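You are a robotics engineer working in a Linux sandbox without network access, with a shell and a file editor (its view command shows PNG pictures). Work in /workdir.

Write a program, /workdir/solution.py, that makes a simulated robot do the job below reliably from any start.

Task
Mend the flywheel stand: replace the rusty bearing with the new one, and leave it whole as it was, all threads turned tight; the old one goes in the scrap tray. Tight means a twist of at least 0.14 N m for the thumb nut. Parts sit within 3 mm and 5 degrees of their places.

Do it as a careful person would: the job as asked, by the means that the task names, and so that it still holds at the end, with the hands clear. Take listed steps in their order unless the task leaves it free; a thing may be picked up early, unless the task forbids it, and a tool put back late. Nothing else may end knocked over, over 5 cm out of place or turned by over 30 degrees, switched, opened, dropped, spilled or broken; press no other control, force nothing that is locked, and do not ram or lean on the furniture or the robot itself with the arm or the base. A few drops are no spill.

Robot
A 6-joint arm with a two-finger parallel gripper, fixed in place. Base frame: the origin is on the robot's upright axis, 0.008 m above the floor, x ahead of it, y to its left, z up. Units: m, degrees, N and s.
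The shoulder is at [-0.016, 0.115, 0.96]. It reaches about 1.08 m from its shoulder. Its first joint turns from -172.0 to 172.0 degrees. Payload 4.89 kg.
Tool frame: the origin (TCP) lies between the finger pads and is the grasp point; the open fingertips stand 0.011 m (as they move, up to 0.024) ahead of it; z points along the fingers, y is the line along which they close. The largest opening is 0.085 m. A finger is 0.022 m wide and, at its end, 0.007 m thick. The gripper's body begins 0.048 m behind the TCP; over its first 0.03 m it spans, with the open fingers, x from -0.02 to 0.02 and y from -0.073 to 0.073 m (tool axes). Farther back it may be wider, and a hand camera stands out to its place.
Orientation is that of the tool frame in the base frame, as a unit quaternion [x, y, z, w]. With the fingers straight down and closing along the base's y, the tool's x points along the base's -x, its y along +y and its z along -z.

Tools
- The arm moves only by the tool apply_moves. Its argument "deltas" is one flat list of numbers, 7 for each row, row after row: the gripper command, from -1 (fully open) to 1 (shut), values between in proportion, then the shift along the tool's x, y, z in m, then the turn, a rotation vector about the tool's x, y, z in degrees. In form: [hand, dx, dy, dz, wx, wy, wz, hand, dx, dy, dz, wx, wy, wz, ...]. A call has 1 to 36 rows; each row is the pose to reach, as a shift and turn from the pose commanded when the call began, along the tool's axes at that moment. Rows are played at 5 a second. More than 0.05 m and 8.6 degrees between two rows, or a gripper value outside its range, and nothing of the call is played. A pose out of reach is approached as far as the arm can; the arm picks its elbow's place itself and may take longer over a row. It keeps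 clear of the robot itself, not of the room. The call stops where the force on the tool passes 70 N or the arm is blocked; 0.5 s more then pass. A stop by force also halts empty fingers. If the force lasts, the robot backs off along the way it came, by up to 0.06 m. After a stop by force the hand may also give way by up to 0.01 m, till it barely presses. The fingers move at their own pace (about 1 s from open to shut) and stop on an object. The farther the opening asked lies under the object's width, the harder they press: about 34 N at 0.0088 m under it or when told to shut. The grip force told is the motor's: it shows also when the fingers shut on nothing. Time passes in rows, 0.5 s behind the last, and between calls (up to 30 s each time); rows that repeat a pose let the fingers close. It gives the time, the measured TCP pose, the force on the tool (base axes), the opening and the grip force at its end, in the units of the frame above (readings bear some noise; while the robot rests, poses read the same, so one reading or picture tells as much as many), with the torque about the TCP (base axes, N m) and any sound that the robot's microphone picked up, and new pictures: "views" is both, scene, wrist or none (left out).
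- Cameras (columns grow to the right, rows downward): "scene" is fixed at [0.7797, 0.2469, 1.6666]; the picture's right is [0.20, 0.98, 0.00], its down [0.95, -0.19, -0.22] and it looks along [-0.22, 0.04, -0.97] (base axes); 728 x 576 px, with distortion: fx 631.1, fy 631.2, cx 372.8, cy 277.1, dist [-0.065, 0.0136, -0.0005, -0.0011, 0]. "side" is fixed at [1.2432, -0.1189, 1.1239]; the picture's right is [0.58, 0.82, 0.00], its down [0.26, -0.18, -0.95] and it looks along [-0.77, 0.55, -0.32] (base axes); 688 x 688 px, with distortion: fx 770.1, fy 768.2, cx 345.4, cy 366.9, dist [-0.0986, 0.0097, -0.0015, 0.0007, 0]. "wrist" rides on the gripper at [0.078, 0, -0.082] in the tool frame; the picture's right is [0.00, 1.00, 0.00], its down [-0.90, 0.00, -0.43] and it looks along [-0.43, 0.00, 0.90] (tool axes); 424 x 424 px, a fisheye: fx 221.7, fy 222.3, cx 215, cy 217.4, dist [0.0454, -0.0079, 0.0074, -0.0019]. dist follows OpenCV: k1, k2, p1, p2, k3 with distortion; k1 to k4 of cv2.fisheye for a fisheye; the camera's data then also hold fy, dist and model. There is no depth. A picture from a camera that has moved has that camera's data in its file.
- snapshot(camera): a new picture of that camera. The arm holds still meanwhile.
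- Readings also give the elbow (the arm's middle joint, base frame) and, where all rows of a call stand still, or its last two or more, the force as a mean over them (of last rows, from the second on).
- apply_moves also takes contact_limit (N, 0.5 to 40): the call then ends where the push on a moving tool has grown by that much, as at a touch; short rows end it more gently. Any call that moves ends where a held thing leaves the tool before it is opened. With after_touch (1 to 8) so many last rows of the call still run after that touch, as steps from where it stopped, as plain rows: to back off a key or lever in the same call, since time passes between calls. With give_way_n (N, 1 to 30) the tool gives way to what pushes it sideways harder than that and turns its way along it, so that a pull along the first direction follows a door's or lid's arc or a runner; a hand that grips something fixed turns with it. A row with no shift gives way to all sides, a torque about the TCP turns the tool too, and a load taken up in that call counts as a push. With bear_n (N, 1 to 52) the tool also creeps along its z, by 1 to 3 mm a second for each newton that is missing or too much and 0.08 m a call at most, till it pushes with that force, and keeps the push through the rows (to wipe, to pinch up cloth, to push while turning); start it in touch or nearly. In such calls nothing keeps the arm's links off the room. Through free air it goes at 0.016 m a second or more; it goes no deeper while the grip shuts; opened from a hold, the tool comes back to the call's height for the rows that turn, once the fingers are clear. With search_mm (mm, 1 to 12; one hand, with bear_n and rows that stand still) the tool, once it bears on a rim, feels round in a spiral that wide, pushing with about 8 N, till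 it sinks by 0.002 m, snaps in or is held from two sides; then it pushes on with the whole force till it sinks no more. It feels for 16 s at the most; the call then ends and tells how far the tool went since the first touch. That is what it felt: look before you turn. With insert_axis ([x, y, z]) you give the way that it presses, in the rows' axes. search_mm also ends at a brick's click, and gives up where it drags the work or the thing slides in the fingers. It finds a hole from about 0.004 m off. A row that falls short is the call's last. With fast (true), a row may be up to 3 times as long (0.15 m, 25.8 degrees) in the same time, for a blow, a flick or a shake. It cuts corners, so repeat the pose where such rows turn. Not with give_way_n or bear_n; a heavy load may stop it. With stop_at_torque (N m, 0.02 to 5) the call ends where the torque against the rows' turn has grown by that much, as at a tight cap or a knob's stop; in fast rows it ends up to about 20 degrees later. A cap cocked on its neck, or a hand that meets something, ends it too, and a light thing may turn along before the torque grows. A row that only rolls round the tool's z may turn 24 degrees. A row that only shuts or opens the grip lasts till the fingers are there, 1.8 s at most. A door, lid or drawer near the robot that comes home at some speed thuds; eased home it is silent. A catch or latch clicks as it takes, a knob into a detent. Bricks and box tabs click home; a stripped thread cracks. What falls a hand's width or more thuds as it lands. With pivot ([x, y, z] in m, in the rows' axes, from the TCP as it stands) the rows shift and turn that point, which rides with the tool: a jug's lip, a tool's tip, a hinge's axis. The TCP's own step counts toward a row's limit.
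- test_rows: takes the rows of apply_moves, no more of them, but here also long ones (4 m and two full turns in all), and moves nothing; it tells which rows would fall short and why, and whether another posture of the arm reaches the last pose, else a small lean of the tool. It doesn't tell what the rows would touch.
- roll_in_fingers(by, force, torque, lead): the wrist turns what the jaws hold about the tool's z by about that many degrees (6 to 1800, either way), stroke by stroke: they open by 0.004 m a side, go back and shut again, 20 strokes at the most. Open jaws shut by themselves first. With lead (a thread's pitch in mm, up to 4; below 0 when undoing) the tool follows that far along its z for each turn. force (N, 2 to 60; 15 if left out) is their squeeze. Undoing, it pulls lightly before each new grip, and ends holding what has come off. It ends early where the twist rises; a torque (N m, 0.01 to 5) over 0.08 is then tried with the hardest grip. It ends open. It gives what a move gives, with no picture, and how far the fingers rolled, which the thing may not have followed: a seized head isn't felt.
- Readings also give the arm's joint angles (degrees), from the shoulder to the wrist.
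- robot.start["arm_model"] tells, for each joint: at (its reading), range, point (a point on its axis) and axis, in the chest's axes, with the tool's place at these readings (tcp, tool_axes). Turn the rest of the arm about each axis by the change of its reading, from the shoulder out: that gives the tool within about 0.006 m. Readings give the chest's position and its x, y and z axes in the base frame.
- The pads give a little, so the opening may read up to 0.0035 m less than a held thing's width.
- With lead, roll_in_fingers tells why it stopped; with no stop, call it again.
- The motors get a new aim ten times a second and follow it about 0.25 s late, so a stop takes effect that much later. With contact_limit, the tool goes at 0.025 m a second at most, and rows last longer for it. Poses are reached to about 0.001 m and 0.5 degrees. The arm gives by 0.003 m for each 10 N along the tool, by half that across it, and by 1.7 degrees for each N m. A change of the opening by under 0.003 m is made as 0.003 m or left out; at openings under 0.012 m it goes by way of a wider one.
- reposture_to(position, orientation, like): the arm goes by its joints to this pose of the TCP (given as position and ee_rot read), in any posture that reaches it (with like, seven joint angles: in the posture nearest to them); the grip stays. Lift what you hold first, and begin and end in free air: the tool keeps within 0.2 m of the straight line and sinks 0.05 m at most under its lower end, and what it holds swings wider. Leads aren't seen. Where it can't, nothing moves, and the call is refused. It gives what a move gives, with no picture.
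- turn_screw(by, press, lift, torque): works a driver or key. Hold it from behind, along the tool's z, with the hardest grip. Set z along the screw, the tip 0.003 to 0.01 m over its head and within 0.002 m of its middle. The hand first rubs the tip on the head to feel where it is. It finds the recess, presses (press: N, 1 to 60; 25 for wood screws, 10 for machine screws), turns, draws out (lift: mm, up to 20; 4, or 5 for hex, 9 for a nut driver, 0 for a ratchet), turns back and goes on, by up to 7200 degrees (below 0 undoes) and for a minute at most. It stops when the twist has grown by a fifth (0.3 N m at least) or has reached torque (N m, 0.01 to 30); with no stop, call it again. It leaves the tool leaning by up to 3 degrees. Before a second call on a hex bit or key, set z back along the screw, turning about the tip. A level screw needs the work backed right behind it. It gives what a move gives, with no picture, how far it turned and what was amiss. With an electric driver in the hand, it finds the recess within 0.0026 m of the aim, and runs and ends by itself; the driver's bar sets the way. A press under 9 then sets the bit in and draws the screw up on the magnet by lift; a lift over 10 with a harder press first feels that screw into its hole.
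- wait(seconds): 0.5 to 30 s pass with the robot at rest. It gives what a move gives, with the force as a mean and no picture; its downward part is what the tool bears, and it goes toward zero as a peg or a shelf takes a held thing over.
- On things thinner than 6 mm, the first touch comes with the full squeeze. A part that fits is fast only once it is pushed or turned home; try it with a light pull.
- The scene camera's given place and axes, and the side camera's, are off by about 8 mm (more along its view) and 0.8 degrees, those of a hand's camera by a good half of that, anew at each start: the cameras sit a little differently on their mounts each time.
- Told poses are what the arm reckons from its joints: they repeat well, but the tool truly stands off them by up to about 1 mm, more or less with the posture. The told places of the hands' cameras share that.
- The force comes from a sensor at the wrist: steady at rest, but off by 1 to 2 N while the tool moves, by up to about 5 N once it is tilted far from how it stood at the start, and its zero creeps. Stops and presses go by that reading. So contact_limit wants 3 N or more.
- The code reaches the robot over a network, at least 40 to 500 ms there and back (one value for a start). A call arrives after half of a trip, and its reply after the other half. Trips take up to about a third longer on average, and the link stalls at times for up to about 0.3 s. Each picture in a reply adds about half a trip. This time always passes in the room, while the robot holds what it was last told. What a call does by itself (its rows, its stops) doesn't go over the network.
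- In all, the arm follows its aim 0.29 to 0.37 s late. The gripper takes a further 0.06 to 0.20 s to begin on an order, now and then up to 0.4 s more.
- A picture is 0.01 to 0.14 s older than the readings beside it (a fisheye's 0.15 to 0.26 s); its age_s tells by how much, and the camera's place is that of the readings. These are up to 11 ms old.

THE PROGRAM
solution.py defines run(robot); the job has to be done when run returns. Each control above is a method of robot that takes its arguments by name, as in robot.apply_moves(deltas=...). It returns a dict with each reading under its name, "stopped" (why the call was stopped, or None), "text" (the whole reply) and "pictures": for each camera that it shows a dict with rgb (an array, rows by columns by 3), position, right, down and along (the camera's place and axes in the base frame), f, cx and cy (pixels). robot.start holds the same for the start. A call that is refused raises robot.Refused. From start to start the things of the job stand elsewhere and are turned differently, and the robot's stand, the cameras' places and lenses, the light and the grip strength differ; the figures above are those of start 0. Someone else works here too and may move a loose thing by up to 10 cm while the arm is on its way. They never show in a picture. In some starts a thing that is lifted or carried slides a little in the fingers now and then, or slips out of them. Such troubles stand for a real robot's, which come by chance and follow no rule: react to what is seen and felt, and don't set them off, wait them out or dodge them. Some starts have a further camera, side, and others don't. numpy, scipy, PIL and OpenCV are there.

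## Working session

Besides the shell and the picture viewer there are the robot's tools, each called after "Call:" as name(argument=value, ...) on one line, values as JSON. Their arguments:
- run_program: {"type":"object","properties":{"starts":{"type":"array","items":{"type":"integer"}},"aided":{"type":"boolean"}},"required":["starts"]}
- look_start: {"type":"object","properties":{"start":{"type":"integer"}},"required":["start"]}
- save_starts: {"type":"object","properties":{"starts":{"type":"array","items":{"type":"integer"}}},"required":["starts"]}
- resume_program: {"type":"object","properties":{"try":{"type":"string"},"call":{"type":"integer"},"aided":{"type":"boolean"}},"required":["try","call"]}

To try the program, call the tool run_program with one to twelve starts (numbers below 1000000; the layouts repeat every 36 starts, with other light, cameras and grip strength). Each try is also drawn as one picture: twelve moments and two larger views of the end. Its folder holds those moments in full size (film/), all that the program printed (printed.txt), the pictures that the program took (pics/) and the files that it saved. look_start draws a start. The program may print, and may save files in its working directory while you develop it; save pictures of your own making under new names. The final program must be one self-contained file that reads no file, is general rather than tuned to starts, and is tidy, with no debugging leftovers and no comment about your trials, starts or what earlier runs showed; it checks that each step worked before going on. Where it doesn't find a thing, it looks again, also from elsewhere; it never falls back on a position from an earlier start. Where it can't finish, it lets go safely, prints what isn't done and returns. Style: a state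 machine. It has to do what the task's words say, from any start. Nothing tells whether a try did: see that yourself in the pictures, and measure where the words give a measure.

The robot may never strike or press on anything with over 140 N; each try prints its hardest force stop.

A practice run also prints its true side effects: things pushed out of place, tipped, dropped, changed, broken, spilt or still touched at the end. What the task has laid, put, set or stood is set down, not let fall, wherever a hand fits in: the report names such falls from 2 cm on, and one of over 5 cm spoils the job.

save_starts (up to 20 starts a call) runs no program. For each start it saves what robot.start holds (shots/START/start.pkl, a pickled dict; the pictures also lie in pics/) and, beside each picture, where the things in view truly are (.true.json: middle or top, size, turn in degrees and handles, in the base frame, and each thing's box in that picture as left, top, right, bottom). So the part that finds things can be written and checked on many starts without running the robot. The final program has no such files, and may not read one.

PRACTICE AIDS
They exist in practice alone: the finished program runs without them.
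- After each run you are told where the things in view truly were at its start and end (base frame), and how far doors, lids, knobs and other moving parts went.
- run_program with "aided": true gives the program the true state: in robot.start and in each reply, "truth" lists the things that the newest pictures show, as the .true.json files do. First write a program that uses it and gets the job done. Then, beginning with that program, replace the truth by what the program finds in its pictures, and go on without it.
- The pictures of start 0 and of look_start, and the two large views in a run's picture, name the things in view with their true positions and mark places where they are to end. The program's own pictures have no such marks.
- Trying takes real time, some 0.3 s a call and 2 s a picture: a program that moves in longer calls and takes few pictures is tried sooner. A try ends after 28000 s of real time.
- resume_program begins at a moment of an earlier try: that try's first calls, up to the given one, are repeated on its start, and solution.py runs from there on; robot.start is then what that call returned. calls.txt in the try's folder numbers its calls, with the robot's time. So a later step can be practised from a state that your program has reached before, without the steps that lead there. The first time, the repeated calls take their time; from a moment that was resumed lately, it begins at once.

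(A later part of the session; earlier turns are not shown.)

```bash
cd /workdir && cat src/2_vision.py
```

```text
# ---------------------------------------------------------------------------------------------
# Seeing
# ---------------------------------------------------------------------------------------------

LIGHT, RED, BLUE = range(3)
CHANNELS = np.array([[0.33, 0.33, 0.33], [0.8, -0.8, 0], [-0.55, 0, 0.55]], np.float32)
FACE_CELL = 0.0005
MOUNT_PLAY = np.array([0.006, 0.006, 0.008, 0.6, 0.6, 0.6])


class View:
    """A picture with its camera. `mount` is the camera's shift and turn from its told place."""

    def __init__(self, picture, mount=np.zeros(6)):
        self.picture = picture
        self.rgb = np.asarray(picture["rgb"], np.float32)
        self.open = np.zeros(self.rgb.shape[:2], np.uint8)
        self.open[3:-3, 3:-3] = 1
        self.fisheye = picture.get("model") == "fisheye"
        if self.fisheye:
            rows, columns = np.indices(self.open.shape)
            off_centre = np.hypot(columns - picture["cx"], rows - picture["cy"])
            self.open[off_centre > 1.03 * picture["f"]] = 0
        self.remount(mount)

    def remount(self, mount):
        axes = np.array([self.picture[key] for key in ("right", "down", "along")], float)
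        self.origin = np.asarray(self.picture["position"], float) + mount[:3] @ axes
        self.axes = Rotation.from_rotvec(mount[3:], degrees=True).as_matrix() @ axes

    def project(self, points):
        x, y, z = np.moveaxis((np.asarray(points) - self.origin) @ self.axes.T, -1, 0)
        lens = self.picture
        k = lens.get("dist", np.zeros(5))
        if self.fisheye:
            r = np.hypot(x, y) + 1e-12
            t = np.arctan2(r, z)
            gain = t * np.polyval([k[3], k[2], k[1], k[0], 1], t * t) / r
            u, v = x * gain, y * gain
        else:
            a, b = np.clip(np.array([x, y]) / np.maximum(z, 1e-6), -1.2, 1.2)
            r = a * a + b * b
            gain = np.polyval([k[4], k[1], k[0], 1], r)
            u = a * gain + 2 * k[2] * a * b + k[3] * (r + 2 * a * a)
            v = b * gain + 2 * k[3] * a * b + k[2] * (r + 2 * b * b)
        return np.stack([lens["f"] * u + lens["cx"], lens.get("fy", lens["f"]) * v + lens["cy"]], -1)

    def aim(self, z):
        """Where the middle of the picture meets the height z."""
        return self.origin + self.axes[2] * (z - self.origin[2]) / min(self.axes[2, 2], -0.3)

    def sample(self, pixels):
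        return cv2.remap(self.rgb, pixels.astype(np.float32), None, cv2.INTER_LINEAR,
                         borderMode=cv2.BORDER_REPLICATE)

    def shows(self, pixels):
        return cv2.remap(self.open, pixels.astype(np.float32), None, cv2.INTER_NEAREST) > 0

    def hide(self, points):
        """Disregard what lies behind the convex body through these points."""
        cv2.fillConvexPoly(self.open, cv2.convexHull(np.rint(self.project(points)).astype(np.int32)), 0)

    def hide_solids(self, solids, pose):
        for solid in solids:
            rim = outline(solid)[0] * 1.06
            self.hide(place(pose, np.vstack([at_height(rim, solid.low - 0.005), at_height(rim, solid.high)])))

    def tints(self, points):
        """Logarithmic LIGHT, RED and BLUE at a sheet of points, and which of them are in sight."""
        pixels = self.project(points)
        return np.log(self.sample(pixels) + 12) @ CHANNELS.T, self.shows(pixels)

    def ring_tints(self, pose, radius, height, count=72):
        ring = at_height(heading(np.arange(count) * 360 / count) * radius, height)
        tints, seen = self.tints(place(pose, ring)[None])
        return tints[0], seen[0]


def slopes(image, blur):
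    image = cv2.GaussianBlur(image, (0, 0), blur)
    return cv2.Sobel(image, -1, 1, 0) / 8, cv2.Sobel(image, -1, 0, 1) / 8


def peaks(score, least, count):
    """Indices of the highest local maxima of a score map."""
    tops = np.argwhere((score >= cv2.dilate(score, np.ones((15, 15), np.uint8))) & (score > least))
    return [tuple(top) for top in tops[np.argsort(-score[tuple(tops.T)])][:count]]


def box_guesses(view, solid, channel, near, half, scale):
    """Poses at which a box, standing at the height of `near`, stands out in a colour channel."""
    cell = 0.002
    grid = grid_round(near, half, cell)
    tints, seen = view.tints(at_height(grid, near[2] + solid.high * scale))
    dx, dy = slopes(np.ascontiguousarray(tints[..., channel]), 1.5)
    strength = np.sqrt(dx * dx + dy * dy + 0.02 ** 2)
    points, normals = (values[::2] for values in outline(solid))
    pad = int(np.hypot(*solid.half) * scale / cell) + 2
    yaws = np.arange(0, 180, 6)
    scores = np.zeros((len(yaws), *seen.shape), np.float32)
    for score, yaw in zip(scores, yaws):
        spin = turn_of([yaw, 0, 0]).as_matrix()[:2, :2].astype(np.float32)
        for side, (nx, ny) in zip(np.split(points @ spin.T, 4), normals[::8] @ spin.T):
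            falling = np.clip(-(dx * float(nx) + dy * float(ny)) / strength, 0, 1) ** 3
            falling = np.pad(np.where(seen, falling, 0.25), pad)
            for column, row in np.rint(side * scale / cell).astype(int) + pad:
                score += falling[row:row + len(seen), column:column + len(seen)] / len(points)
    guesses = []
    for top in peaks(scores.max(0), 0.45, 3):
        # With some sides hidden, the box may as well lie crosswise, and a little aside.
        best = yaws[scores[:, top[0], top[1]].argmax()]
        for yaw in (best, (best + 90) % 180):
            score = scores[yaw // 6] * (apart(grid, grid[top]) < 0.022)
            guesses.append(pose_of([*grid.reshape(-1, 2)[score.argmax()], near[2]], yaw, scale=scale))
    return guesses


def round_guesses(view, solids, near, half, scale):
    """Poses at which the rims of a round part, standing at the height of `near`, meet edges."""
    cell = 0.001
    grid = grid_round(near, half, cell)
    solids = [solid for solid in solids if solid.high >= solids[0].high]
    score = 0
    for solid in solids:
        tints, seen = view.tints(at_height(grid, near[2] + solid.high * scale))
        dx, dy = slopes(tints, 0.8)
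        weight = seen / ((dx * dx + dy * dy).sum(-1) + 0.02 ** 2)
        radius = solid.half * scale / cell
        x, y = np.moveaxis(grid_round((0, 0), int(radius) + 3, 1), -1, 0)
        ring = np.clip(1.5 - abs(np.hypot(x, y) - radius), 0, 1)
        ring = ring * np.exp(2j * np.arctan2(y, x)) / ring.sum() / len(solids)
        score = (score + cv2.filter2D((dx * dx - dy * dy).sum(-1) * weight, -1, ring.real)
                 + cv2.filter2D(2 * (dx * dy).sum(-1) * weight, -1, ring.imag))
    return [pose_of([*grid[top], near[2]], scale=scale) for top in peaks(score, 0.35, 5)]


def specks(view, part, near, half):
    """Points at the height of `near` over which a patch of the part's size differs from all around."""
    radius = part.solids[0].half
    cell = radius / 8
    grid = grid_round(near, half + 2 * radius, cell)
    tints, seen = view.tints(at_height(grid, near[2] + 0.014 + 0.006 * (part is WHEEL)))
    tints = cv2.GaussianBlur(tints, (0, 0), 1.5)
    shifts = np.rint(heading(np.arange(0, 360, 30)) * 13).astype(int)
    score = np.min([np.linalg.norm(tints - np.roll(tints, shift, (0, 1)), axis=-1) for shift in shifts], 0)
    score = cv2.GaussianBlur(score * seen, (0, 0), 3) * (apart(grid, near) < half)
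    return [np.r_[grid[top], near[2]] for top in peaks(score, 0.08, 6)]


Edges = namedtuple("Edges", "points pixels normals weights share")
Fit = namedtuple("Fit", "pose quality mount")


def silhouette(view, solids, pose):
    """The points of a model that make edges in a view, and the directions of those edges."""
    eye = turn_of(pose[3:6]).inv().apply(view.origin - pose[:3]) / pose[6]
    slant = np.linalg.norm(eye[:2]) / np.linalg.norm(eye)
    found = []
    for solid in solids:
        points, normals = outline(solid)
        near = ((eye[:2] - points) * normals).sum(1) > 0
        tangents = at_height(normals[:, ::-1] * [-1, 1], 0)
        lines = [np.c_[at_height(points, solid.high), tangents][near != (eye[2] > solid.high)],
                 np.c_[at_height(points, solid.low), tangents][near != (eye[2] < solid.low)]]
        if np.isscalar(solid.half) and slant > 0.6:
            lines += [[*flank, z, *UP] for flank in points[near != np.roll(near, 1)]
                      for z in np.arange(solid.low + 0.002, solid.high - 0.001, 0.0025)]
        lines = np.vstack(lines)
        sight = eye - lines[:, :3]
        sight /= np.linalg.norm(sight, axis=1, keepdims=True)
        rays = lines[:, :3] + np.arange(0.002, 0.12, 0.0015)[:, None, None] * sight
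        radii, z = np.linalg.norm(rays[..., :2], axis=-1), rays[..., 2]
        hidden = np.zeros(len(lines), bool)
        for other in solids:
            if other is not solid and np.isscalar(other.half):
                hidden |= ((radii < other.half + 0.0015) & (other.low < z) & (z < other.high)).any(0)
        found.append(lines[~hidden])
    return np.hsplit(np.vstack(found), 2)


def find_edges(view, solids, pose, reach):
    """For each silhouette point in sight, the clearest edge within `reach` pixels across it."""
    points, tangents = silhouette(view, solids, pose)
    pixels = view.project(place(pose, points))
    along = view.project(place(pose, points + 1e-4 * tangents)) - pixels
    along /= np.linalg.norm(along, axis=1, keepdims=True)
    normals = along[:, ::-1] * [1, -1]
    steps = np.arange(-reach - 1.5, reach + 1.6, 0.25)
    line = pixels[:, None] + steps[:, None] * normals[:, None]
    profile = sum(view.sample(line + k * along[:, None]) for k in (-1, 0, 1)) / 3 @ CHANNELS.T
    slope = cv2.GaussianBlur(np.linalg.norm(profile[:, 8:] - profile[:, :-8], axis=-1), (7, 1), 1.5)
    before, here, after, steps = slope[:, :-2], slope[:, 1:-1], slope[:, 2:], steps[5:-5]
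    crest = here * (here >= before) * (here >= after)
    best = np.arange(len(points)), (crest * np.exp(-0.5 * (steps / reach) ** 2)).argmax(1)
    between = (before - after)[best] / ((before - 2 * here + after)[best] - 1e-9)
    offsets = steps[best[1]] + 0.125 * np.clip(between, -1, 1)
    seen = view.shows(pixels[None])[0]
    weights = seen * np.clip(crest[best] / (3 + 0.12 * profile[..., LIGHT].mean(1)), 0, 1)
    return Edges(points, pixels + offsets[:, None] * normals, normals, weights, seen.mean())


def fit(views, solids, guess, play, reaches=(5, 3, 2), mount=None, edges=None):
    """Lay a model on the edges of the views.

    `play` is the guess's leeway, `reaches` says how far to look for edges in each round. With
    `mount`, the camera's mount is fitted as well; `edges` replaces the first search.
    The quality is the share of the visible outline that lies on an edge, in the worst view.
    """
    play = np.r_[play, MOUNT_PLAY * (mount is not None)]
    start = np.r_[guess, np.zeros(6) if mount is None else mount]
    spread = np.diag(play)[:, play > 0]
    spread[:3] = turn_of([guess[3], 0, 0]).as_matrix() @ spread[:3]

    def misses(change):
        state = start + spread @ change
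        if mount is not None:
            for view in views:
                view.remount(state[8:])
        return [((view.project(place(state, e.points)) - e.pixels) * e.normals).sum(1)
                for view, e in zip(views, edges)]

    def costs(change, soft):
        miss = np.concatenate(misses(change))
        softened = np.sign(miss) * soft * np.sqrt(np.log1p((miss / soft) ** 2))
        return np.r_[np.concatenate([e.weights for e in edges]) * softened, change]

    change = np.zeros(spread.shape[1])
    for count, reach in enumerate(reaches):
        if count or edges is None:
            edges = [find_edges(view, solids, start + spread @ change, reach) for view in views]
        change = least_squares(costs, change, args=(reach / 4,), max_nfev=30).x
    quality = min(np.mean((abs(miss) < 0.9) * e.weights) / max(e.share, 0.25)
                  for miss, e in zip(misses(change), edges))
    state = start + spread @ change
    return Fit(state[:8], quality, state[8:])


def best_of(fits):
    return max(fits, key=lambda found: found.quality, default=Fit(None, 0.0, None))


def box_contrast(view, solid, pose, channel):
    """How much more of a colour there is just inside a box's outline than outside it."""
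    points, normals = outline(solid)
    sheet = [place(pose, at_height(points + normals * step, solid.high)) for step in (-0.005, 0.016)]
    tints, seen = view.tints(np.array(sheet))
    rise = (tints[0] - tints[1])[seen.all(0), channel]
    return np.median(rise) if len(rise) > 10 else 0.0


def spot_box(view, solids, channel, guesses, play):
    """The best of the guessed poses of a coloured box (the first solid), refined; or None."""
    fits = [fit([view], solids, guess, play, (9, 5, 3, 2)) for guess in guesses]
    return best_of(f for f in fits
                   if f.quality > 0.55 and box_contrast(view, solids[0], f.pose, channel) > 0.12).pose


def looks_like(part, view, pose):
    """Whether the colours at a pose are those of the part."""
    def tint(radius, height=part.height):
        return np.median(view.ring_tints(pose, radius, height)[0], axis=0)

    if part is WHEEL:
        return tint(0.014)[BLUE] < -0.3
    if part is NUT:
        body = tint(0.009, 0.011)
        return body[RED] < 0.2 and body[LIGHT] < tint(0.026, 0)[LIGHT]
    if tilt_of(pose) > 60:
        return True  # edge on, a bearing shows none of its colours
    seal, race = tint(0.011), (tint(0.0145) + tint(0.0074)) / 2
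    if part is NEW:
        return seal[RED] - race[RED] > 0.08
    return seal[RED] - race[RED] < 0.04 and race[RED] > 0.17


def spot_part(view, part, guesses):
    """The best of the guessed poses of a round part, refined; or None."""
    fits = [fit([view], part.solids, guess, leeway(0.004, 0.004, 0.004, 0, 3, 3), (3, 2, 1.5))
            for guess in guesses]
    return best_of(f for f in fits if f.quality > part.clarity and looks_like(part, view, f.pose)).pose


def spot_toppled(view, part, points, scale):
    """The toppled pose of a part that fits best over any of the points; or None."""
    fits = [fit([view], part.solids, guess, leeway(0.005, 0.005, 0.008, 20, 8), (6, 4, 2, 1.5))
            for point in points for guess in toppled_poses(part, point, scale)]
    return best_of(f for f in fits
                   if f.quality > part.clarity + 0.15 and looks_like(part, view, f.pose)).pose


def top_face(view, part, pose, half):
    """A square picture of the edges on a part's top, as if seen from straight above."""
    sheet = at_height(grid_round((0, 0), half, FACE_CELL), part.height)
    dx, dy = slopes(view.tints(place(pose, sheet.reshape(-1, 3)).reshape(sheet.shape))[0], 1.0)
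    strength = (dx * dx + dy * dy).sum(-1)
    return strength / (strength + 0.05 ** 2)


def face_shift(before, now):
    """How far a top face has moved along its x; `now` is the larger picture."""
    match = cv2.matchTemplate(now, before, cv2.TM_CCOEFF_NORMED).max(0)
    return (match.argmax() - len(match) // 2) * FACE_CELL


def mark_angle(views, wheel):
    """Direction of the dark index mark on the flywheel's disc, or None if it does not show."""
    rise = 0
    for view in views:
        rings = np.array([view.ring_tints(wheel, radius, 0.008, 360)[0][:, BLUE]
                          for radius in (0.029, 0.032, 0.035, 0.037)])
        ridge = rings - np.maximum(np.roll(rings, 8, 1), np.roll(rings, -8, 1))
        rise = np.maximum(rise, ridge.min(0))
    around = rise.argmax() + np.arange(-5, 6)
    return wheel[3] + np.average(around, weights=rise[around % 360]) if rise.max() > 0.12 else None


class DeskMap:
    """Where the desk is bare: seen, free of edges, and on this side of its front edge."""

    CELL = 0.002

    def __init__(self, views, stand, things):
        self.grid = grid_round(stand, 0.42, self.CELL)
        self.taken = np.zeros(self.grid.shape[:2], bool)
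        count, total = 0, 0
        for view in views:
            tints, seen = view.tints(at_height(self.grid, stand[2]))
            seen = cv2.erode(seen.astype(np.uint8), np.ones((9, 9), np.uint8)) > 0
            slope = np.stack(slopes(tints, 1.5), -1) * seen[..., None, None]
            self.taken |= np.linalg.norm(slope, axis=(-1, -2)) > 0.028
            count, total = count + seen, total + slope
        self.taken |= count == 0
        self.inland = self.front_edge(total / np.maximum(count, 1)[..., None, None], things)

    def front_edge(self, slope, things):
        """Each cell's distance behind the longest straight edge between the things and the robot."""
        marked = np.linalg.norm(slope, axis=(-1, -2)) > 0.011
        cells, slope = self.grid[marked], slope[marked]
        places = np.array([pose[:2] for _, pose in things])
        lines = []
        for normal in heading(angle_of(-places.mean(0)) + np.arange(-80, 80, 0.5)):
            across = np.linalg.norm(slope @ normal, axis=-1)
            along = np.linalg.norm(slope @ (normal[::-1] * [1, -1]), axis=-1)
            first = (places @ normal).max() + 0.01
            ahead = (cells @ normal > first) & (across > 2.5 * along)
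            votes = np.bincount(((cells[ahead] @ normal - first) / self.CELL).astype(int),
                                np.clip(across[ahead] - 0.011, 0, 0.02), minlength=3)
            votes = np.convolve(votes, np.ones(3), "same")
            lines.append((votes.max(), first + votes.argmax() * self.CELL, normal))
        _, offset, normal = max(lines, key=lambda line: line[0])
        return offset - self.grid @ normal

    def clearance(self, things, spared=None):
        """Each cell's distance from whatever was seen there or from `things` (solid, pose)."""
        taken = self.taken.copy()
        if spared is not None:
            taken &= apart(self.grid, spared[0]) > spared[1]
        for solid, pose in things:
            taken |= covers(solid, pose, self.grid)
        return cv2.distanceTransform((~taken).astype(np.uint8), cv2.DIST_L2, 5) * self.CELL

    def depth(self, point):
        return self.inland[self.cell(point)]

    def cell(self, point):
        index = np.rint((point[:2] - self.grid[0, 0]) / self.CELL).astype(int)
        return tuple(np.clip(index, 0, len(self.grid) - 1)[::-1])
```

```bash
cd /workdir && cat src/3_arm.py
```

```text
# ---------------------------------------------------------------------------------------------
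# Moving. The hand's frame is the tool's, turned over: z points back up the fingers, and the
# angles (0, 0, 0) mean fingers straight down, closing along the base's y.
# ---------------------------------------------------------------------------------------------

TURN_OVER = Rotation.from_euler("y", 180, degrees=True)
SHOULDER = np.array([0.06, 0.0, 0.96])  # on the axis of the first joint
ARM_LENGTH, WRIST_AHEAD, WRIST_ASIDE, TOOL_LENGTH = 0.8165, 0.0997, 0.134, 0.2422
WIDE_OPEN = 0.085
CAMERA_OUT = 0.078


def tip_reach(opening):
    """How far the fingertips stand ahead of the TCP."""
    return np.interp(opening, [0, 0.018, 0.03, 0.042, 0.05, 0.06, 0.07, 0.085],
                     [0.0238, 0.0242, 0.0235, 0.0223, 0.0211, 0.0188, 0.0162, 0.011])


def reach(z, lean=0.0):
    """How far from the shoulder's axis the TCP gets at height z, the fingers leaning outward."""
    cos, sin = heading(lean)
    rise = z + TOOL_LENGTH * cos - WRIST_AHEAD * sin - SHOULDER[2]
    ahead = np.sqrt(ARM_LENGTH ** 2 - rise ** 2) + WRIST_AHEAD * cos + TOOL_LENGTH * sin
    return np.hypot(ahead, WRIST_ASIDE) - 0.003


def within_reach(point, angles):
    """The point, or the nearest one that the TCP gets to with the hand at these angles."""
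    outward = heading(angle_of(point - SHOULDER))
    lean = np.degrees(np.arcsin(turn_of(angles).apply(-UP)[:2] @ outward))
    share = min(1.0, reach(point[2], lean) / apart(point, SHOULDER))
    return np.r_[SHOULDER[:2] + (point[:2] - SHOULDER[:2]) * share, point[2]]


def arm_yaw(point):
    """The hand's yaw over a point with the last joint at zero; the camera then faces the robot."""
    aside = np.degrees(np.arcsin(min(1.0, WRIST_ASIDE / apart(point, SHOULDER))))
    return angle_of(point[:2] - SHOULDER[:2]) - aside


class Arm:
    """Moves in base coordinates, and keeps the latest readings."""

    def __init__(self, robot):
        self.robot = robot
        self.opening = WIDE_OPEN
        self.held_width = None
        self.mount = np.zeros(6)
        self.read(robot.start)

    def read(self, reply):
        self.position = np.array(reply["position"], float)
        self.turn = Rotation.from_quat(reply["ee_rot"]) * TURN_OVER
        self.angles = self.turn.as_euler("ZYX", degrees=True)
        wound = reply["joint angles"][0] - reply["joint angles"][-1]
        self.angles[0] = wound + wrapped(self.angles[0] - wound)
        self.force = np.array(reply.get("mean force", reply["force"]), float)
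        self.twist = reply["torque"][2]
        self.width = reply["gripper_width"]
        lost = "left the tool" in (reply.get("stopped") or "")
        if self.held_width is not None and (lost or self.width < self.held_width - 0.005):
            self.held_width = None
            raise Dropped("a part slipped out of the fingers")
        return reply

    def play(self, poses, **options):
        """Play one row for each (position, angles)."""
        back = (self.turn * TURN_OVER).inv()
        grip = np.clip(1 - 2 * self.opening / WIDE_OPEN, -1, 1)
        rows = [[grip, *back.apply(position - self.position),
                 *(back * turn_of(angles) * TURN_OVER).as_rotvec(degrees=True)]
                for position, angles in poses]
        deltas = [round(float(value), 6) for value in np.ravel(rows)]
        return self.read(self.robot.apply_moves(deltas=deltas, **options))

    def glide(self, position, angles=None, step=0.035, spin=7.5, **options):
        """Go straight to a pose. Returns why the move was stopped, if it was."""
        angles = self.angles if angles is None else np.asarray(angles, float)
        for _ in range(8):
            # The arm is aimed in whole millimetres and half degrees.
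            shift, swing = np.round(position - self.position, 3), angles - self.angles
            swing[abs(swing) < 0.35] = 0
            count = int(max(np.linalg.norm(shift) / step, np.abs(swing).sum() / spin)) + 1
            now = min(count, 20 if np.abs(swing).sum() > 150 else 36)
            poses = [(self.position + shift * k / count, self.angles + swing * k / count)
                     for k in range(1, count + 1)]
            poses[:-1] = [(within_reach(*pose), pose[1]) for pose in poses[:-1]]
            stopped = self.play(poses[:now], **options)["stopped"]
            if stopped or now == count:
                return stopped
        return "the arm does not get there"

    def move(self, position, angles=None, **options):
        """Go through free air."""
        stopped = self.glide(position, angles, **options)
        if stopped:
            raise Setback(f"a move was stopped ({stopped})")

    def descend(self, position, angles):
        """Come down to a pose in stages, each of which takes out the last one's friction error."""
        for height in (0.011, 0.004, 0):
            self.move(position + UP * height, angles, step=0.005, contact_limit=8)

    def touch(self, position, angles=None, force=4.0, step=0.002):
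        """Creep towards a pose; tells whether something was met."""
        return self.glide(position, angles, step, contact_limit=force) is not None

    def rise(self, z, step=0.012):
        if self.position[2] < z - 0.002:
            self.move(within_reach(np.r_[self.position[:2], z], self.angles), step=step)

    def pause(self, rows=2, **options):
        return self.play([(self.position, self.angles)] * rows, **options)

    def open(self, opening):
        self.held_width = None
        rows = 3 + int(abs(opening - self.width) / 0.015)
        self.opening = opening
        self.pause(rows)

    def grasp(self, width):
        """Shut with the full force on something that should be this wide."""
        self.opening = max(width - 0.012, 0)
        self.pause(6)
        if abs(self.width - width) > 0.003:
            felt = self.width
            self.open(width + 0.012)
            raise Setback(f"the fingers met {felt * 1000:.0f} mm instead of {width * 1000:.0f} mm")
        self.held_width = self.width

    def wring(self, width, angle, spin, torque):
        """Grip, turn about the upright, and let go. Tells whether `torque` was met on the way."""
        self.grasp(width)
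        stopped = self.glide(self.position, self.angles + [angle, 0, 0], spin=spin, stop_at_torque=torque)
        self.open(width + 0.011)
        return "torque" in (stopped or "")

    def feel_round(self):
        """Bear down on a rim, and spiral until the held part sinks."""
        down = (self.turn * TURN_OVER).inv().apply(-UP)
        self.pause(bear_n=6, search_mm=4, insert_axis=down.round(3).tolist())

    def roll(self, turns, force, torque):
        """Run a nut along its thread (below zero: off). Returns why that stopped, if it did."""
        self.held_width = None
        reply = self.read(self.robot.roll_in_fingers(
            by=360 * turns, lead=float(np.sign(turns)) * THREAD_PITCH_MM, force=force, torque=torque))
        self.opening = self.width
        return reply["stopped"]

    def look(self):
        """A picture from the resting hand, with the gripper masked out."""
        view = View(self.pause(views="wrist")["pictures"]["wrist"], self.mount)
        tip, inner = -tip_reach(self.width), self.width / 2
        blocks = [((-0.022, 0.022), (y, y + 0.025), (0.045, 0.07)) for y in np.arange(-3, 3) * 0.025]
        for side in (-1, 1):
            blocks.append(((-0.012, 0.012), (side * inner, side * (inner + 0.009)), (tip, tip + 0.04)))
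            blocks.append(((-0.02, 0.02), (side * inner, side * (inner + 0.035)), (tip + 0.036, 0.05)))
        for block in blocks:
            corners = np.stack(np.meshgrid(*(np.linspace(*span, 4) for span in block)), -1)
            view.hide(self.position + self.turn.apply(corners.reshape(-1, 3)))
        return view
```

```bash
cd /workdir && sed -n 1,400p src/4_job.py
```

```text
# ---------------------------------------------------------------------------------------------
# The workbench: what is where, and how a part is found, picked up and put down
# ---------------------------------------------------------------------------------------------

ORDINARY_DESK = 0.76  # only a first guess for reading pictures; the real height is felt
TRAVEL_HEIGHT = 0.135
SURVEY_HEIGHT = 0.2
CAMERA_OUTWARD = -170.0  # the twist at which a hand that leans outward has its camera on top
STEEPEST = 56.0  # leaning farther, the wrist would come too near the desk

# How a part sits in the hand: its foot in the hand's frame, the hand's pitch at which it stands
# upright, and a picture of its top from the moment when it was gripped.
Hold = namedtuple("Hold", "part offset pitch face")


class Bench:
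    """Keeps track of the things on the desk, and handles them."""

    def __init__(self, robot):
        self.robot = robot
        self.arm = Arm(robot)
        self.stand = None
        self.tray = None
        self.map = None
        self.stack = [OLD, WHEEL, NUT]
        self.loose = {}
        self.hold = None

    # What is where

    @property
    def scale(self):
        return self.stand[6]

    def level(self, height=0.0):
        """The z of a nominal height over the desk."""
        return self.stand[2] + height * self.scale

    def on_axis(self, height):
        return pose_of([*self.stand[:2], self.level(height)], scale=self.scale)

    def stand_model(self):
        return ((PLATE,) + raised([DISC, HUB], WHEEL.seat) * (WHEEL in self.stack)
                + raised([KNURL], NUT.seat) * (NUT in self.stack))

    def things(self, but=None):
        things = [(PLATE, self.stand)] + [(TRAY, self.tray)] * (self.tray is not None)
        return things + [(part.solids[0], pose) for part, pose in self.loose.items() if part is not but]

    def held_pose(self):
        yaw, pitch, roll = self.arm.angles
        foot = self.arm.position + self.arm.turn.apply(self.hold.offset)
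        return pose_of(foot, yaw, pitch - self.hold.pitch, roll, self.scale)

    def on_spindle(self, pose):
        return apart(pose, self.stand) < 0.005 and pose[2] < self.level(SPINDLE_TOP + 0.004)

    def note(self, part, pose):
        """Keep in mind where a part is that the hand does not hold: on the spindle, or loose."""
        if self.on_spindle(pose):
            self.loose.pop(part, None)
            self.stack.append(part)
        else:
            self.loose[part] = pose

    def in_tray(self, pose):
        return covers(TRAY, self.tray, pose, 0.013) and tilt_of(pose) < 15

    def ground(self, point):
        """The point of the desk, the tray or the stand that lies under this one."""
        height = TRAY_FLOOR * covers(TRAY, self.tray, point)
        if covers(PLATE, self.stand, point):
            height = DISC_TOP if WHEEL in self.stack and covers(DISC, self.stand, point) else PLATE_TOP
        return np.r_[point[:2], self.level(height)]

    # Looking

    def travel(self, point, twist=0.0, pitch=0.0, height=TRAVEL_HEIGHT):
        """Bring the hand over a point, or as near as it gets; `twist` is its yaw against the arm."""
        self.arm.rise(self.level() + TRAVEL_HEIGHT, step=0.025 if self.hold else 0.012)
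        angles = [arm_yaw(point) + twist, pitch, 0]
        self.arm.move(within_reach(np.r_[point[:2], self.level() + height], angles), angles)

    def open_wide(self):
        self.arm.rise(self.level() + TRAVEL_HEIGHT)
        if self.arm.opening < WIDE_OPEN:
            self.arm.open(WIDE_OPEN)

    def look(self):
        view = self.arm.look()
        if self.hold:
            view.hide_solids(self.hold.part.solids, self.held_pose())
        return view

    def look_round(self, near, swings, twist=0.0):
        """Pictures from high up, with the arm swung aside from a point by each of these angles."""
        for swing in swings:
            way = heading(angle_of(near[:2] - SHOULDER[:2]) + swing)
            self.travel(SHOULDER[:2] + way * apart(near, SHOULDER), twist, height=SURVEY_HEIGHT)
            yield self.look()

    def fixed_views(self):
        for camera in self.robot.start["pictures"]:
            if camera != "wrist":
                yield View(self.robot.snapshot(camera=camera)["pictures"][camera])

    def search(self, name, spot, near):
        """Look from here, then from elsewhere, until spot(view, near, half) gives a pose."""
        pose = spot(self.look(), near, 0.15)
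        if pose is not None:
            return pose
        for views in (self.look_round(near, (0, 13, -13)), self.fixed_views(),
                      self.look_round(self.stand, (-28, -14, 0, 14, 28), 165), self.fixed_views()):
            for view in views:
                pose = spot(view, view.aim(self.level()), 0.3 if view.fisheye else 0.55)
                if pose is not None:
                    return pose
        raise Setback(f"the {name} is nowhere to be seen")

    def spot_stand(self, view, near, half):
        model = self.stand_model()
        guesses = box_guesses(view, PLATE, BLUE, [*near[:2], self.level()], half, self.scale)
        pose = spot_box(view, model, BLUE, [self.stand, *guesses], leeway(0.01, 0.01, yaw=10))
        if pose is None:
            return None
        # The parts have some play on the spindle, so the plate alone has the last word.
        view.hide_solids(model[1:], pose)
        pose = fit([view], [PLATE], pose, leeway(0.003, 0.003, yaw=3), (2, 1.5)).pose
        pose[3] = self.stand[3] + wrapped(pose[3] - self.stand[3], 180)
        return pose

    def locate_stand(self, twist=0.0, pitch=0.0):
        """End over the stand, with its place freshly measured."""
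        for _ in range(4):
            self.travel(self.stand, twist, pitch)
            before, self.stand = self.stand, self.search("stand", self.spot_stand, self.stand)
            if apart(self.stand, self.arm.position) < 0.02 and apart(self.stand, before) < 0.01:
                return
        raise Setback("the hand cannot get over the stand")

    def spot_tray(self, view, near, half):
        guesses = box_guesses(view, TRAY, RED, [*near[:2], self.level()], half, self.scale)
        return spot_box(view, [TRAY], RED, guesses, leeway(0.01, 0.01, yaw=10, scale=0.04, stretch=0.08))

    def locate_tray(self):
        for _ in range(4):
            before = self.stand if self.tray is None else self.tray
            self.travel(before[:2] + 0.035 * heading(arm_yaw(before)))
            self.tray = self.search("scrap tray", self.spot_tray, before)
            if apart(self.tray, before) < 0.02:
                return
        raise Setback("the scrap tray does not stay in one place")

    def likely(self, part, points, ruled_out):
        """Those of the points where a part may be: near where it was, or along the desk's front."""
        others = [*ruled_out, *(pose for other, pose in self.loose.items() if other is not part)]
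        points = [point for point in points if all(apart(point, other) > 0.02 for other in others)]
        return [point for point in points if self.map is None or apart(point, self.loose[part]) < 0.15
                or 0 < self.map.depth(point) < self.map.depth(self.stand) + 0.07]

    def spot(self, part, view, near, half, ruled_out=()):
        """An upright part within about `half` of `near`, on the desk or anywhere on the stand."""
        guesses = round_guesses(view, part.solids, [*near[:2], self.level()], half, self.scale)
        for height in {PLATE_TOP, DISC_TOP, part.seat, part.rest}:
            guesses += round_guesses(view, part.solids, self.on_axis(height), 0.08, self.scale)[:2]
        guesses = [guess for guess in guesses if apart(guess, near) < 1.5 * half]
        return spot_part(view, part, self.likely(part, guesses, ruled_out))

    def spot_anyhow(self, part, view, near, half, ruled_out=()):
        """The same, or else a part that has toppled over."""
        pose = self.spot(part, view, near, half, ruled_out)
        if pose is not None or self.map is None:
            return pose
        points = self.likely(part, specks(view, part, [*near[:2], self.level()], half), ruled_out)
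        return spot_toppled(view, part, [self.ground(point) for point in points], self.scale)

    def confirm(self, name, solids, pose):
        """A last look from close by, for loose things may get moved."""
        found = fit([self.look()], solids, pose, leeway(0.002, 0.002, 0.002, 3, 3, 3), (4, 2, 1.5))
        if found.quality < 0.42 or apart(found.pose, pose) > 0.004:
            raise Setback(f"the {name} is no longer where it was")

    def find(self, part, near, ruled_out=()):
        return self.search(part.name, lambda *where: self.spot_anyhow(part, *where, ruled_out), near)

    def measure(self, part, views, near):
        """The pose of a part close to `near` on which all the views agree; or None."""
        def best(poses, play):
            return best_of(fit(views, part.solids, pose, play, (6, 3, 2, 1.5)) for pose in poses)

        guess = self.spot_anyhow(part, views[-1], near, 0.04)
        if guess is None:
            return None
        any_way = leeway(0.004, 0.004, 0.008, 10, 15, 15)
        ground = self.ground(waist_of(part, best([guess], any_way).pose))
        found = best([pose_of(ground, scale=self.scale), *toppled_poses(part, ground, self.scale)],
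                     leeway(0.004, 0.004, yaw=20, scale=0.02))
        # Unless it rests on level ground, it is on the spindle or leans on an edge.
        free = best([guess, found.pose], any_way)
        propped = askew(free.pose) and z_range(part, free.pose)[0] < ground[2] + 0.007
        if free.quality > found.quality + 0.15 and (propped or self.on_spindle(free.pose)):
            found = free
        if found.quality < part.clarity:
            return None
        pose = found.pose
        return pose if askew(pose) else pose_of([*waist_of(part, pose)[:2], pose[2]], scale=pose[6])

    def locate(self, part):
        """Measure a loose part's pose from three sides, searching for it if it has gone."""
        self.open_wide()
        near, ruled_out = self.loose[part], []
        for attempt in range(5):
            twist, pitch = self.best_grip(part, near)
            views = []
            for aside in (0.06, -0.06, 0.0):
                self.travel(near[:2] + aside * heading(arm_yaw(near) + 90), twist, max(pitch, 0),
                            TRAVEL_HEIGHT + abs(aside) / 3)
                views.append(self.look())
            pose = self.measure(part, views, near)
            if pose is not None:
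                self.note(part, pose)
                return
            if attempt:
                ruled_out.append(near)
            near = self.find(part, self.loose[part], ruled_out)
        raise Setback(f"the {part.name} cannot be made out")

    # Feeling

    def feel(self, opening, highest, lowest):
        """The nominal height at which the fingertips, astride the spindle, meet something."""
        arm = self.arm
        angles = [arm.angles[0], 0, 0]
        arm.open(opening)
        arm.descend(self.on_axis(highest)[:3] + UP * tip_reach(opening), angles)
        if not arm.touch(self.on_axis(lowest)[:3] + UP * tip_reach(opening), angles):
            raise Setback("the fingertips felt nothing on the stand")
        z = arm.position[2] - tip_reach(arm.width)
        arm.move(arm.position + UP * 0.012)
        return (z - self.level()) / self.scale

    def feel_foot(self, part):
        """The nominal height of a part on the spindle. If it is not felt, it counts as loose."""
        highest = max(part.rest + part.height + 0.007, SPINDLE_TOP + 0.003)
        try:
            top = self.feel(SHAFT_WIDTH * self.scale + 0.005, highest, part.seat + part.height - 0.007)
        except Setback:
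            if self.map is not None and part in self.stack:
                self.stack.remove(part)
                self.loose[part] = self.on_axis(part.seat)
            raise
        return top - part.height

    # Handling

    def best_grip(self, part, pose):
        """The twist and pitch at which the hand gets at a part with the most room for the fingers."""
        # A part that lies askew is taken across its level diameter, with its top towards the camera.
        if tilt_of(pose) > 150:
            side = wrapped(angle_of(pose - self.stand) - arm_yaw(pose))
            return (abs(side) < 50) * np.copysign(50 - abs(side), -side), -30
        if askew(pose):
            twist = wrapped(angle_of(-axis_of(pose)) - arm_yaw(pose))
            lean = tilt_of(pose) > 75 and apart(pose, SHOULDER) < reach(pose[2] + 0.05, -10)
            return np.clip(twist, CAMERA_OUTWARD, -CAMERA_OUTWARD), -10 * lean
        for lean in np.linspace(0, STEEPEST, 20):
            if apart(pose, SHOULDER) < reach(pose[2] + 0.08, lean) - 0.015 * (lean > 0):
                break
        if lean:
            return CAMERA_OUTWARD, lean
        if pose[2] < self.level(PLATE_TOP / 2):
            room = self.map.clearance(self.things(but=part), (pose, part.solids[0].half + 0.016))
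        else:
            room = apart(self.map.grid, self.stand) - apart(pose, self.stand)

        def merit(twist):
            ahead, across = heading(arm_yaw(pose) + twist + np.array([0, 90]))
            fingers = [pose[:2] + across * side * (part.width / 2 + 0.012) + ahead * corner
                       for side in (-1, 1) for corner in (-0.008, 0.008)]
            camera = apart(pose[:2] - ahead * CAMERA_OUT, self.stand)
            return (min(0.015, *(room[self.map.cell(finger)] for finger in fingers))
                    + 0.2 * min(camera, 0.05) - 2e-5 * abs(twist))

        return max(range(-150, 151, 10), key=merit), 0

    def free_place(self, part, reserved=()):
        """A bare patch of desk within reach, near the stand, with room round the part."""
        room = np.minimum(self.map.clearance([*self.things(but=part), *reserved]), self.map.inland)
        room -= part.solids[0].half * self.scale
        room[apart(self.map.grid, SHOULDER) > reach(self.level() + TRAVEL_HEIGHT) - 0.003] = -1
        merit = np.minimum(room, 0.045) - 0.07 * apart(self.map.grid, self.stand)
        best = np.unravel_index(merit.argmax(), merit.shape)
        if room[best] < 0.002:
            raise Setback(f"there is no room for the {part.name}")
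        return pose_of([*self.map.grid[best], self.level()], scale=self.scale)

    def straddle(self, part, pose, twist=0.0, pitch=0.0):
        """Lower the opened fingers round a part."""
        arm = self.arm
        angles = [arm_yaw(pose) + twist, pitch, 0]
        width = part.width * self.scale
        lowest, highest = z_range(part, pose)
        # A hand that leans, or is going to, grips with the lower corners of its pads.
        corner = 0.006 * np.clip(pitch / 15, -1, 1) + 0.007 * heading(tilt_of(pose))[1]
        dip = (np.copysign(0.011, pitch) - corner) * heading(pitch)[1]
        tips = waist_of(part, pose) - UP * 0.007 if askew(pose) else place(pose, UP * part.tips)
        tips[2] = max(tips[2], lowest + 0.002 + dip)
        target = tips - turn_of(angles).apply([corner, 0, -tip_reach(width)])
        if part in self.loose:
            self.travel(pose, twist, pitch)
        arm.open(width + 0.013)
        arm.descend(target + UP * (highest + 0.005 + dip - tips[2]), angles)
        if part in self.loose:
            self.confirm(part.name, part.solids, pose)
        if arm.touch(target, angles, force=5, step=0.003) and arm.position[2] > target[2] + 0.003:
            raise Setback(f"the fingers met something beside the {part.name}")

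    def grasp(self, part, pose):
        arm = self.arm
        arm.grasp(part.width * self.scale)
        offset, axis = arm.turn.inv().apply([pose[:3] - arm.position, axis_of(pose)])
        self.hold = Hold(part, offset * [1, 0, 1], -angle_of(axis[::-2]), None)
        self.loose.pop(part, None)
        if part in self.stack:
            self.stack.remove(part)

    def remember_hold(self):
        face = top_face(self.arm.look(), self.hold.part, self.held_pose(), 0.0105)
        self.hold = self.hold._replace(face=face)

    def check_hold(self):
        part = self.hold.part
        face = top_face(self.arm.look(), part, self.held_pose(), 0.0205)
        if abs(face_shift(self.hold.face, face)) > 0.0012:
            raise Setback(f"the {part.name} has slid in the fingers")

    def hand_for(self, foot, twist):
        """The hand's position and angles that bring the held part's foot here, as upright as can be."""
        angles = [arm_yaw(foot) + twist, min(self.hold.pitch, STEEPEST), 0]
        return foot[:3] - turn_of(angles).apply(self.hold.offset), angles

    def forget_hold(self):
        self.note(self.hold.part, pose_of(self.held_pose()[:3], scale=self.scale))
        self.hold = None

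    def release(self):
        self.forget_hold()
        self.arm.open(self.arm.width + 0.005)
        self.arm.rise(self.level() + TRAVEL_HEIGHT)

    def carry(self, foot, twist):
        """Bring the held part to just over the tallest loose thing that could lie at `foot`."""
        position, angles = self.hand_for(foot, twist)
        self.travel(position, twist, angles[1])
        self.arm.move(position + UP * (WHEEL.height + 0.006), angles, step=0.025)

    def set_down(self, foot, twist):
        """Lower the held part to `foot`, feeling for the ground, and let go if it is there."""
        arm, part = self.arm, self.hold.part
        position, angles = self.hand_for(foot, twist)
        lowest = min(position[2] - 0.008, foot[2] + tip_reach(arm.width))
        landed = arm.touch(np.r_[position[:2], lowest], angles, step=0.003)
        early = arm.position[2] - position[2]
        if landed and early < 0.008:
            self.release()
            return
        # Either something lies there, or the part hangs lower than it did: allow for both.
        self.map.taken |= apart(self.map.grid, foot) < part.solids[0].half
        if landed and early < part.height - part.tips:
            self.hold = self.hold._replace(offset=self.hold.offset - arm.turn.inv().apply(UP * early))
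        raise Setback(f"the {part.name} did not come down where it should")


# ---------------------------------------------------------------------------------------------
# The job
# ---------------------------------------------------------------------------------------------

TIGHT = 0.14  # N m
State = namedtuple("State", "action part then otherwise")


class Job(Bench):
    """The state machine. An action that returns has checked its result; else it raises Setback."""

    PATIENCE = 8  # setbacks in any one state

    def __init__(self, robot):
        super().__init__(robot)
        self.home = self.arm.position, self.arm.angles
        self.mark = None
        self.setbacks = Counter()

    # Getting to know the place

    def sight_stand(self, view, near, half, hints=()):
        """The whole stand in one picture, its height and size being still unknown."""
        for rise in (0, 0.015, -0.015):
            guesses = [*hints, *box_guesses(view, PLATE, BLUE, near + UP * rise, half, 0.97)]
            pose = spot_box(view, self.stand_model(), BLUE, guesses, leeway(0.01, 0.01, 0.015, 10, scale=0.04))
            if pose is not None:
```

```bash
cd /workdir && sed -n 401,800p src/4_job.py; cat dev/build.sh
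```

```text
                return pose
        return None

    def sweep(self):
        """Pictures from the hand along an arc, at the height where it is."""
        height = self.arm.position[2]
        for azimuth in angle_of(self.arm.position - SHOULDER) + np.array([0, -25, -50, -75, 25, 50]):
            point = np.r_[SHOULDER[:2] + 0.72 * heading(azimuth), height]
            self.arm.move(point, [arm_yaw(point), 0, 0])
            yield self.arm.look()

    def find_stand(self):
        self.arm.rise(self.home[0][2])
        for views in (self.fixed_views(), self.sweep(), self.fixed_views()):
            for view in views:
                pose = self.sight_stand(view, view.aim(ORDINARY_DESK), 0.55)
                if pose is not None:
                    self.stand = pose
                    return
        raise Setback("the stand is nowhere to be seen")

    def measure_stand(self):
        """Fit the stand and the wrist camera's mount to six pictures, and feel the heights."""
        arm, views, edges = self.arm, [], []

        def add(view):
            pose = self.sight_stand(view, self.stand[:3], 0.18, [self.stand])
            if pose is not None:
                pose[3] = self.stand[3] + wrapped(pose[3] - self.stand[3], 180)
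                self.stand = pose
                views.append(view)
                edges.append(find_edges(view, self.stand_model(), pose, 2))

        self.open_wide()
        for view in self.look_round(self.stand, (8, -8, 0)):
            add(view)
        for twist in (120, -120, 0) if views else ():
            self.travel(self.stand, twist)
            add(self.look())
        if len(views) < 4:
            raise Setback("the stand is not where it was seen")
        found = fit(views, self.stand_model(), self.stand, leeway(0.02, 0.02, 0.03, 10, scale=0.05),
                    (20, 2, 2), arm.mount, edges)
        if found.quality < 0.6:
            raise Setback("the pictures of the stand disagree")
        self.stand = found.pose
        error = (self.feel(0.056 * self.scale, DISC_TOP + 0.03, DISC_TOP - 0.03) - DISC_TOP) * self.scale
        self.stand[2] += error
        self.travel(self.stand)
        model = [*self.stand_model()[:-1], *raised([KNURL], self.feel_foot(NUT))]
        mount = found.mount + np.r_[views[0].axes @ UP * error, 0, 0, 0]
        self.stand, quality, arm.mount = fit(views, model, self.stand, leeway(0.02, 0.02, 0, 10, scale=0.05),
                                             (3, 2), mount)
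        if quality < 0.6:
            raise Setback("what was felt of the stand disagrees with its pictures")
        mark = mark_angle(views[-3:], self.on_axis(WHEEL.seat))
        self.mark = None if mark is None else mark - self.stand[3]

    def survey_desk(self):
        """Note where the tray and the loose parts are, and where the desk is bare."""
        self.open_wide()
        views = list(self.look_round(self.stand, (13, -13, 0)))

        def first(spot):
            poses = (spot(view, view.aim(self.level()), 0.3) for view in views[::-1])
            return next((pose for pose in poses if pose is not None), None)

        for part in {NEW, *self.loose}:
            pose = first(lambda *where: self.spot(part, *where))
            self.loose[part] = self.find(part, self.stand) if pose is None else pose
        self.tray = first(self.spot_tray)
        if self.tray is None:
            self.locate_tray()
        self.map = DeskMap(views, self.stand, self.things())

    # Taking apart

    def take(self, part):
        """Get a part into the hand, off the spindle or from wherever it lies."""
        if self.hold and self.hold.pitch > 2:
            self.park(part)
        if part in self.loose:
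            self.pick_up(part)
        if part in self.stack:
            self.pull_off(part)

    def pick_up(self, part):
        """Find a loose part and grip it, unless it turns out to be on the spindle or scrapped."""
        self.locate(part)
        pose = self.loose.get(part)
        if pose is None or (part is OLD and self.in_tray(pose)):
            return
        self.straddle(part, pose, *self.best_grip(part, pose))
        self.grasp(part, pose)
        if askew(pose) or (part is OLD and self.hold.pitch > 2):
            raise Setback(f"the {part.name} has to be stood upright and gripped afresh")

    def pull_off(self, part):
        arm = self.arm
        self.locate_stand()
        height = self.feel_foot(part)
        pose = self.on_axis(height)
        # Above its seat a part may sit cocked, so the fingers reach a little lower there.
        self.straddle(part, self.on_axis(max(height - 0.005, part.seat)))
        if part is NUT:
            pose[2] += self.unscrew()
        self.grasp(part, pose)
        if arm.touch(arm.position + UP * (self.level(SPINDLE_TOP) + 0.012 - pose[2]), force=30, step=0.004):
            self.release()
            raise Setback(f"the {part.name} sticks on the spindle")

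    def unscrew(self):
        """Turn the nut until it stays in the fingers. Returns how far it has risen."""
        arm = self.arm
        start = arm.position[2]
        for _ in range(7):
            arm.roll(-5, force=30, torque=0.5)
            if abs(arm.width - NUT.width * self.scale) < 0.003:
                return arm.position[2] - start
            if arm.position[2] - start > SPINDLE_TOP - NUT.seat + 0.004:
                break
        raise Setback("the thumb nut does not come off")

    def park(self, part):
        """Stand the held part on a free patch of the desk."""
        reserved = [(DISC, self.free_place(WHEEL))] if {OLD, WHEEL} <= set(self.stack) else []
        leaning = self.hold.pitch > 2
        if leaning:  # the hand then needs room on the robot's side of the part
            reserved += [(solid, pose + np.r_[step * heading(arm_yaw(pose)), np.zeros(6)])
                         for solid, pose in self.things() for step in (0.04, 0.08, 0.12, 0.16)]
        spot = self.free_place(part, reserved)
        twist = CAMERA_OUTWARD if leaning else self.best_grip(part, spot)[0]
        foot = lying(part, spot, arm_yaw(spot) + twist, min(STEEPEST - self.hold.pitch, 0), self.scale)
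        self.carry(foot, twist)
        self.set_down(foot, twist)

    def scrap(self, part):
        """Lay the part in the middle of the tray, the jaws closing along its longer side."""
        if not self.hold:
            return
        floor = np.r_[self.tray[:2], self.level(TRAY_FLOOR)]
        twist = wrapped(self.tray[3] + 90 * (self.tray[7] > 0) - arm_yaw(floor), 180)
        self.carry(floor, twist)
        self.confirm("scrap tray", [TRAY], self.tray)
        self.set_down(floor, twist)

    def check_scrap(self, part):
        self.locate_tray()
        self.loose[part] = self.find(part, self.tray)
        if not self.in_tray(self.loose[part]):
            raise Setback(f"the {part.name} is not in the scrap tray")

    # Putting together

    def fetch(self, part):
        """Take a part with a fresh grip, unless it has fallen onto the spindle by itself."""
        if self.hold:
            self.park(part)
        if part in self.stack:
            self.pull_off(part)
        else:
            self.pick_up(part)
        if self.hold:
            self.remember_hold()

    def put_on(self, part):
        """Lower the held part over the spindle until it rests, feeling for the way if need be."""
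        if part in self.stack:
            return
        arm = self.arm
        twist = CAMERA_OUTWARD if self.hold.pitch > 2 else 0
        self.locate_stand(twist, self.hold.pitch)
        self.check_hold()
        arm.descend(*self.hand_for(self.on_axis(SPINDLE_TOP + 0.003), twist))
        home, angles = self.hand_for(self.on_axis(part.rest), twist)
        for attempt in range(4):
            if attempt:
                arm.feel_round()
                home[:2] = arm.position[:2]
            arm.touch(home - UP * 0.006, angles, force=4 if part is NUT else 12)
            if arm.position[2] < home[2] + 0.002:
                self.release()
                return
        raise Setback(f"the {part.name} does not go on the spindle")

    def press(self, part):
        """Push the bearing down the shaft with the fingertips until it meets its shoulder."""
        arm = self.arm
        for twist in (0, 90):
            self.locate_stand(twist)
            self.feel_foot(part)
            home = self.level(part.seat + part.height) + tip_reach(arm.opening)
            unloaded = arm.force[2]
            for _ in range(30):
                z = arm.position[2]
                arm.play([(arm.position - UP * 0.004, arm.angles)] * 2)
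                gap, push = arm.position[2] - home, arm.force[2] - unloaded
                if push > 56 or (gap < 0.001 and z - arm.position[2] < 0.0005):
                    break
            arm.move(arm.position + UP * 0.04, step=0.005)
            if gap < 0.001:
                return
        raise Setback(f"the {part.name} stands {gap * 1000:.0f} mm proud")

    def check_seat(self, part):
        self.locate_stand()
        gap = (self.feel_foot(part) - part.seat) * self.scale
        if gap > 0.0015:
            raise Setback(f"the {part.name} stands {gap * 1000:.0f} mm proud")

    def align(self, part):
        """Turn the flywheel until its index mark points the way it did."""
        arm = self.arm
        for twist in (0, 0, 90, 90, -90, -90) if self.mark is not None else ():
            self.locate_stand(twist)
            mark = mark_angle([self.look()], self.on_axis(part.seat))
            if mark is None:
                continue
            error = wrapped(self.stand[3] + self.mark - mark)
            if abs(error) < 2:
                return
            self.travel(self.stand, -error / 2)
            self.straddle(part, self.on_axis(part.seat), -error / 2)
            arm.wring(part.width * self.scale, error, spin=5, torque=0.3)

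    def tighten(self, part):
        arm = self.arm
        self.locate_stand()
        self.straddle(part, self.on_axis(self.feel_foot(part)))
        if not any(arm.roll(5, force=20, torque=1.4 * TIGHT) for _ in range(6)):
            raise Setback(f"the {part.name} does not run down")
        if not arm.wring(part.width * self.scale, -30, spin=1, torque=1.75 * TIGHT):
            raise Setback(f"the {part.name} does not get tight")

    def withdraw(self):
        self.open_wide()
        self.travel(self.stand, height=SURVEY_HEIGHT)
        self.arm.move(*self.home)

    STATES = {
        "find the stand": State(find_stand, None, "measure the stand", "find the stand"),
        "measure the stand": State(measure_stand, None, "survey the desk", "find the stand"),
        "survey the desk": State(survey_desk, None, "take off the nut", "survey the desk"),
        "take off the nut": State(take, NUT, "park the nut", "take off the nut"),
        "park the nut": State(park, NUT, "survey again", "take off the nut"),
        "survey again": State(survey_desk, None, "take off the flywheel", "survey again"),
        "take off the flywheel": State(take, WHEEL, "park the flywheel", "take off the flywheel"),
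        "park the flywheel": State(park, WHEEL, "measure the tray", "take off the flywheel"),
        "measure the tray": State(Bench.locate_tray, None, "pull the old bearing", "measure the tray"),
        "pull the old bearing": State(take, OLD, "scrap the old bearing", "pull the old bearing"),
        "scrap the old bearing": State(scrap, OLD, "check the scrap", "measure the tray"),
        "check the scrap": State(check_scrap, OLD, "fetch the new bearing", "pull the old bearing"),
        "fetch the new bearing": State(fetch, NEW, "put on the bearing", "fetch the new bearing"),
        "put on the bearing": State(put_on, NEW, "press the bearing home", "fetch the new bearing"),
        "press the bearing home": State(press, NEW, "fetch the flywheel", "fetch the new bearing"),
        "fetch the flywheel": State(fetch, WHEEL, "put on the flywheel", "fetch the flywheel"),
        "put on the flywheel": State(put_on, WHEEL, "check the flywheel", "fetch the flywheel"),
        "check the flywheel": State(check_seat, WHEEL, "align the flywheel", "fetch the flywheel"),
        "align the flywheel": State(align, WHEEL, "fetch the nut", "align the flywheel"),
        "fetch the nut": State(fetch, NUT, "put on the nut", "fetch the nut"),
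        "put on the nut": State(put_on, NUT, "tighten the nut", "fetch the nut"),
        "tighten the nut": State(tighten, NUT, "check the nut", "fetch the nut"),
        "check the nut": State(check_seat, NUT, "check the scrap again", "fetch the nut"),
        "check the scrap again": State(check_scrap, OLD, "withdraw", "gather the scrap"),
        "measure the tray again": State(Bench.locate_tray, None, "gather the scrap", "measure the tray again"),
        "gather the scrap": State(take, OLD, "put the scrap back", "gather the scrap"),
        "put the scrap back": State(scrap, OLD, "check the scrap again", "measure the tray again"),
        "withdraw": State(withdraw, None, None, "withdraw"),
    }

    def attempt(self, name, action, part=None):
        """Run an action; tells whether it worked."""
        try:
            action(self, *filter(None, [part]))
            return True
        except (Setback, self.robot.Refused) as setback:
            print(f"{name}: {setback}")
            self.setbacks[name] += 1
            if isinstance(setback, Dropped) and self.hold:
                self.forget_hold()
            return False

    def step(self, name):
        state = self.STATES[name]
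        return state.then if self.attempt(name, state.action, state.part) else state.otherwise

    def give_up(self, name):
        for _ in range(3):
            if self.hold:
                self.attempt("put down", Job.park, self.hold.part)
        if self.stand is not None and not self.hold:
            self.attempt("withdraw", Job.withdraw)
        print("Not done:")
        while name != "withdraw":
            print(f"- {name}")
            name = self.STATES[name].then

    def run(self):
        name = next(iter(self.STATES))
        while name and max(self.setbacks.values(), default=0) < self.PATIENCE:
            name = self.step(name)
        if name:
            self.give_up(name)
        else:
            print("Done: the new bearing is in, the nut is tight, the old bearing lies in the tray.")


def run(robot):
    Job(robot).run()
#!/bin/bash
# build.sh final | dev [resume-state] [extra.py]
cd /workdir
cat src/1_head.py src/2_vision.py src/3_arm.py src/4_job.py > solution.py
if [ "$1" != final ]; then cat dev/hook.py >> solution.py; echo "RESUME='${2:+/workdir/$2}'" >> solution.py; [ -n "$3" ] && cat $3 >> solution.py; fi
python -c "import solution" && wc -l solution.py
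```

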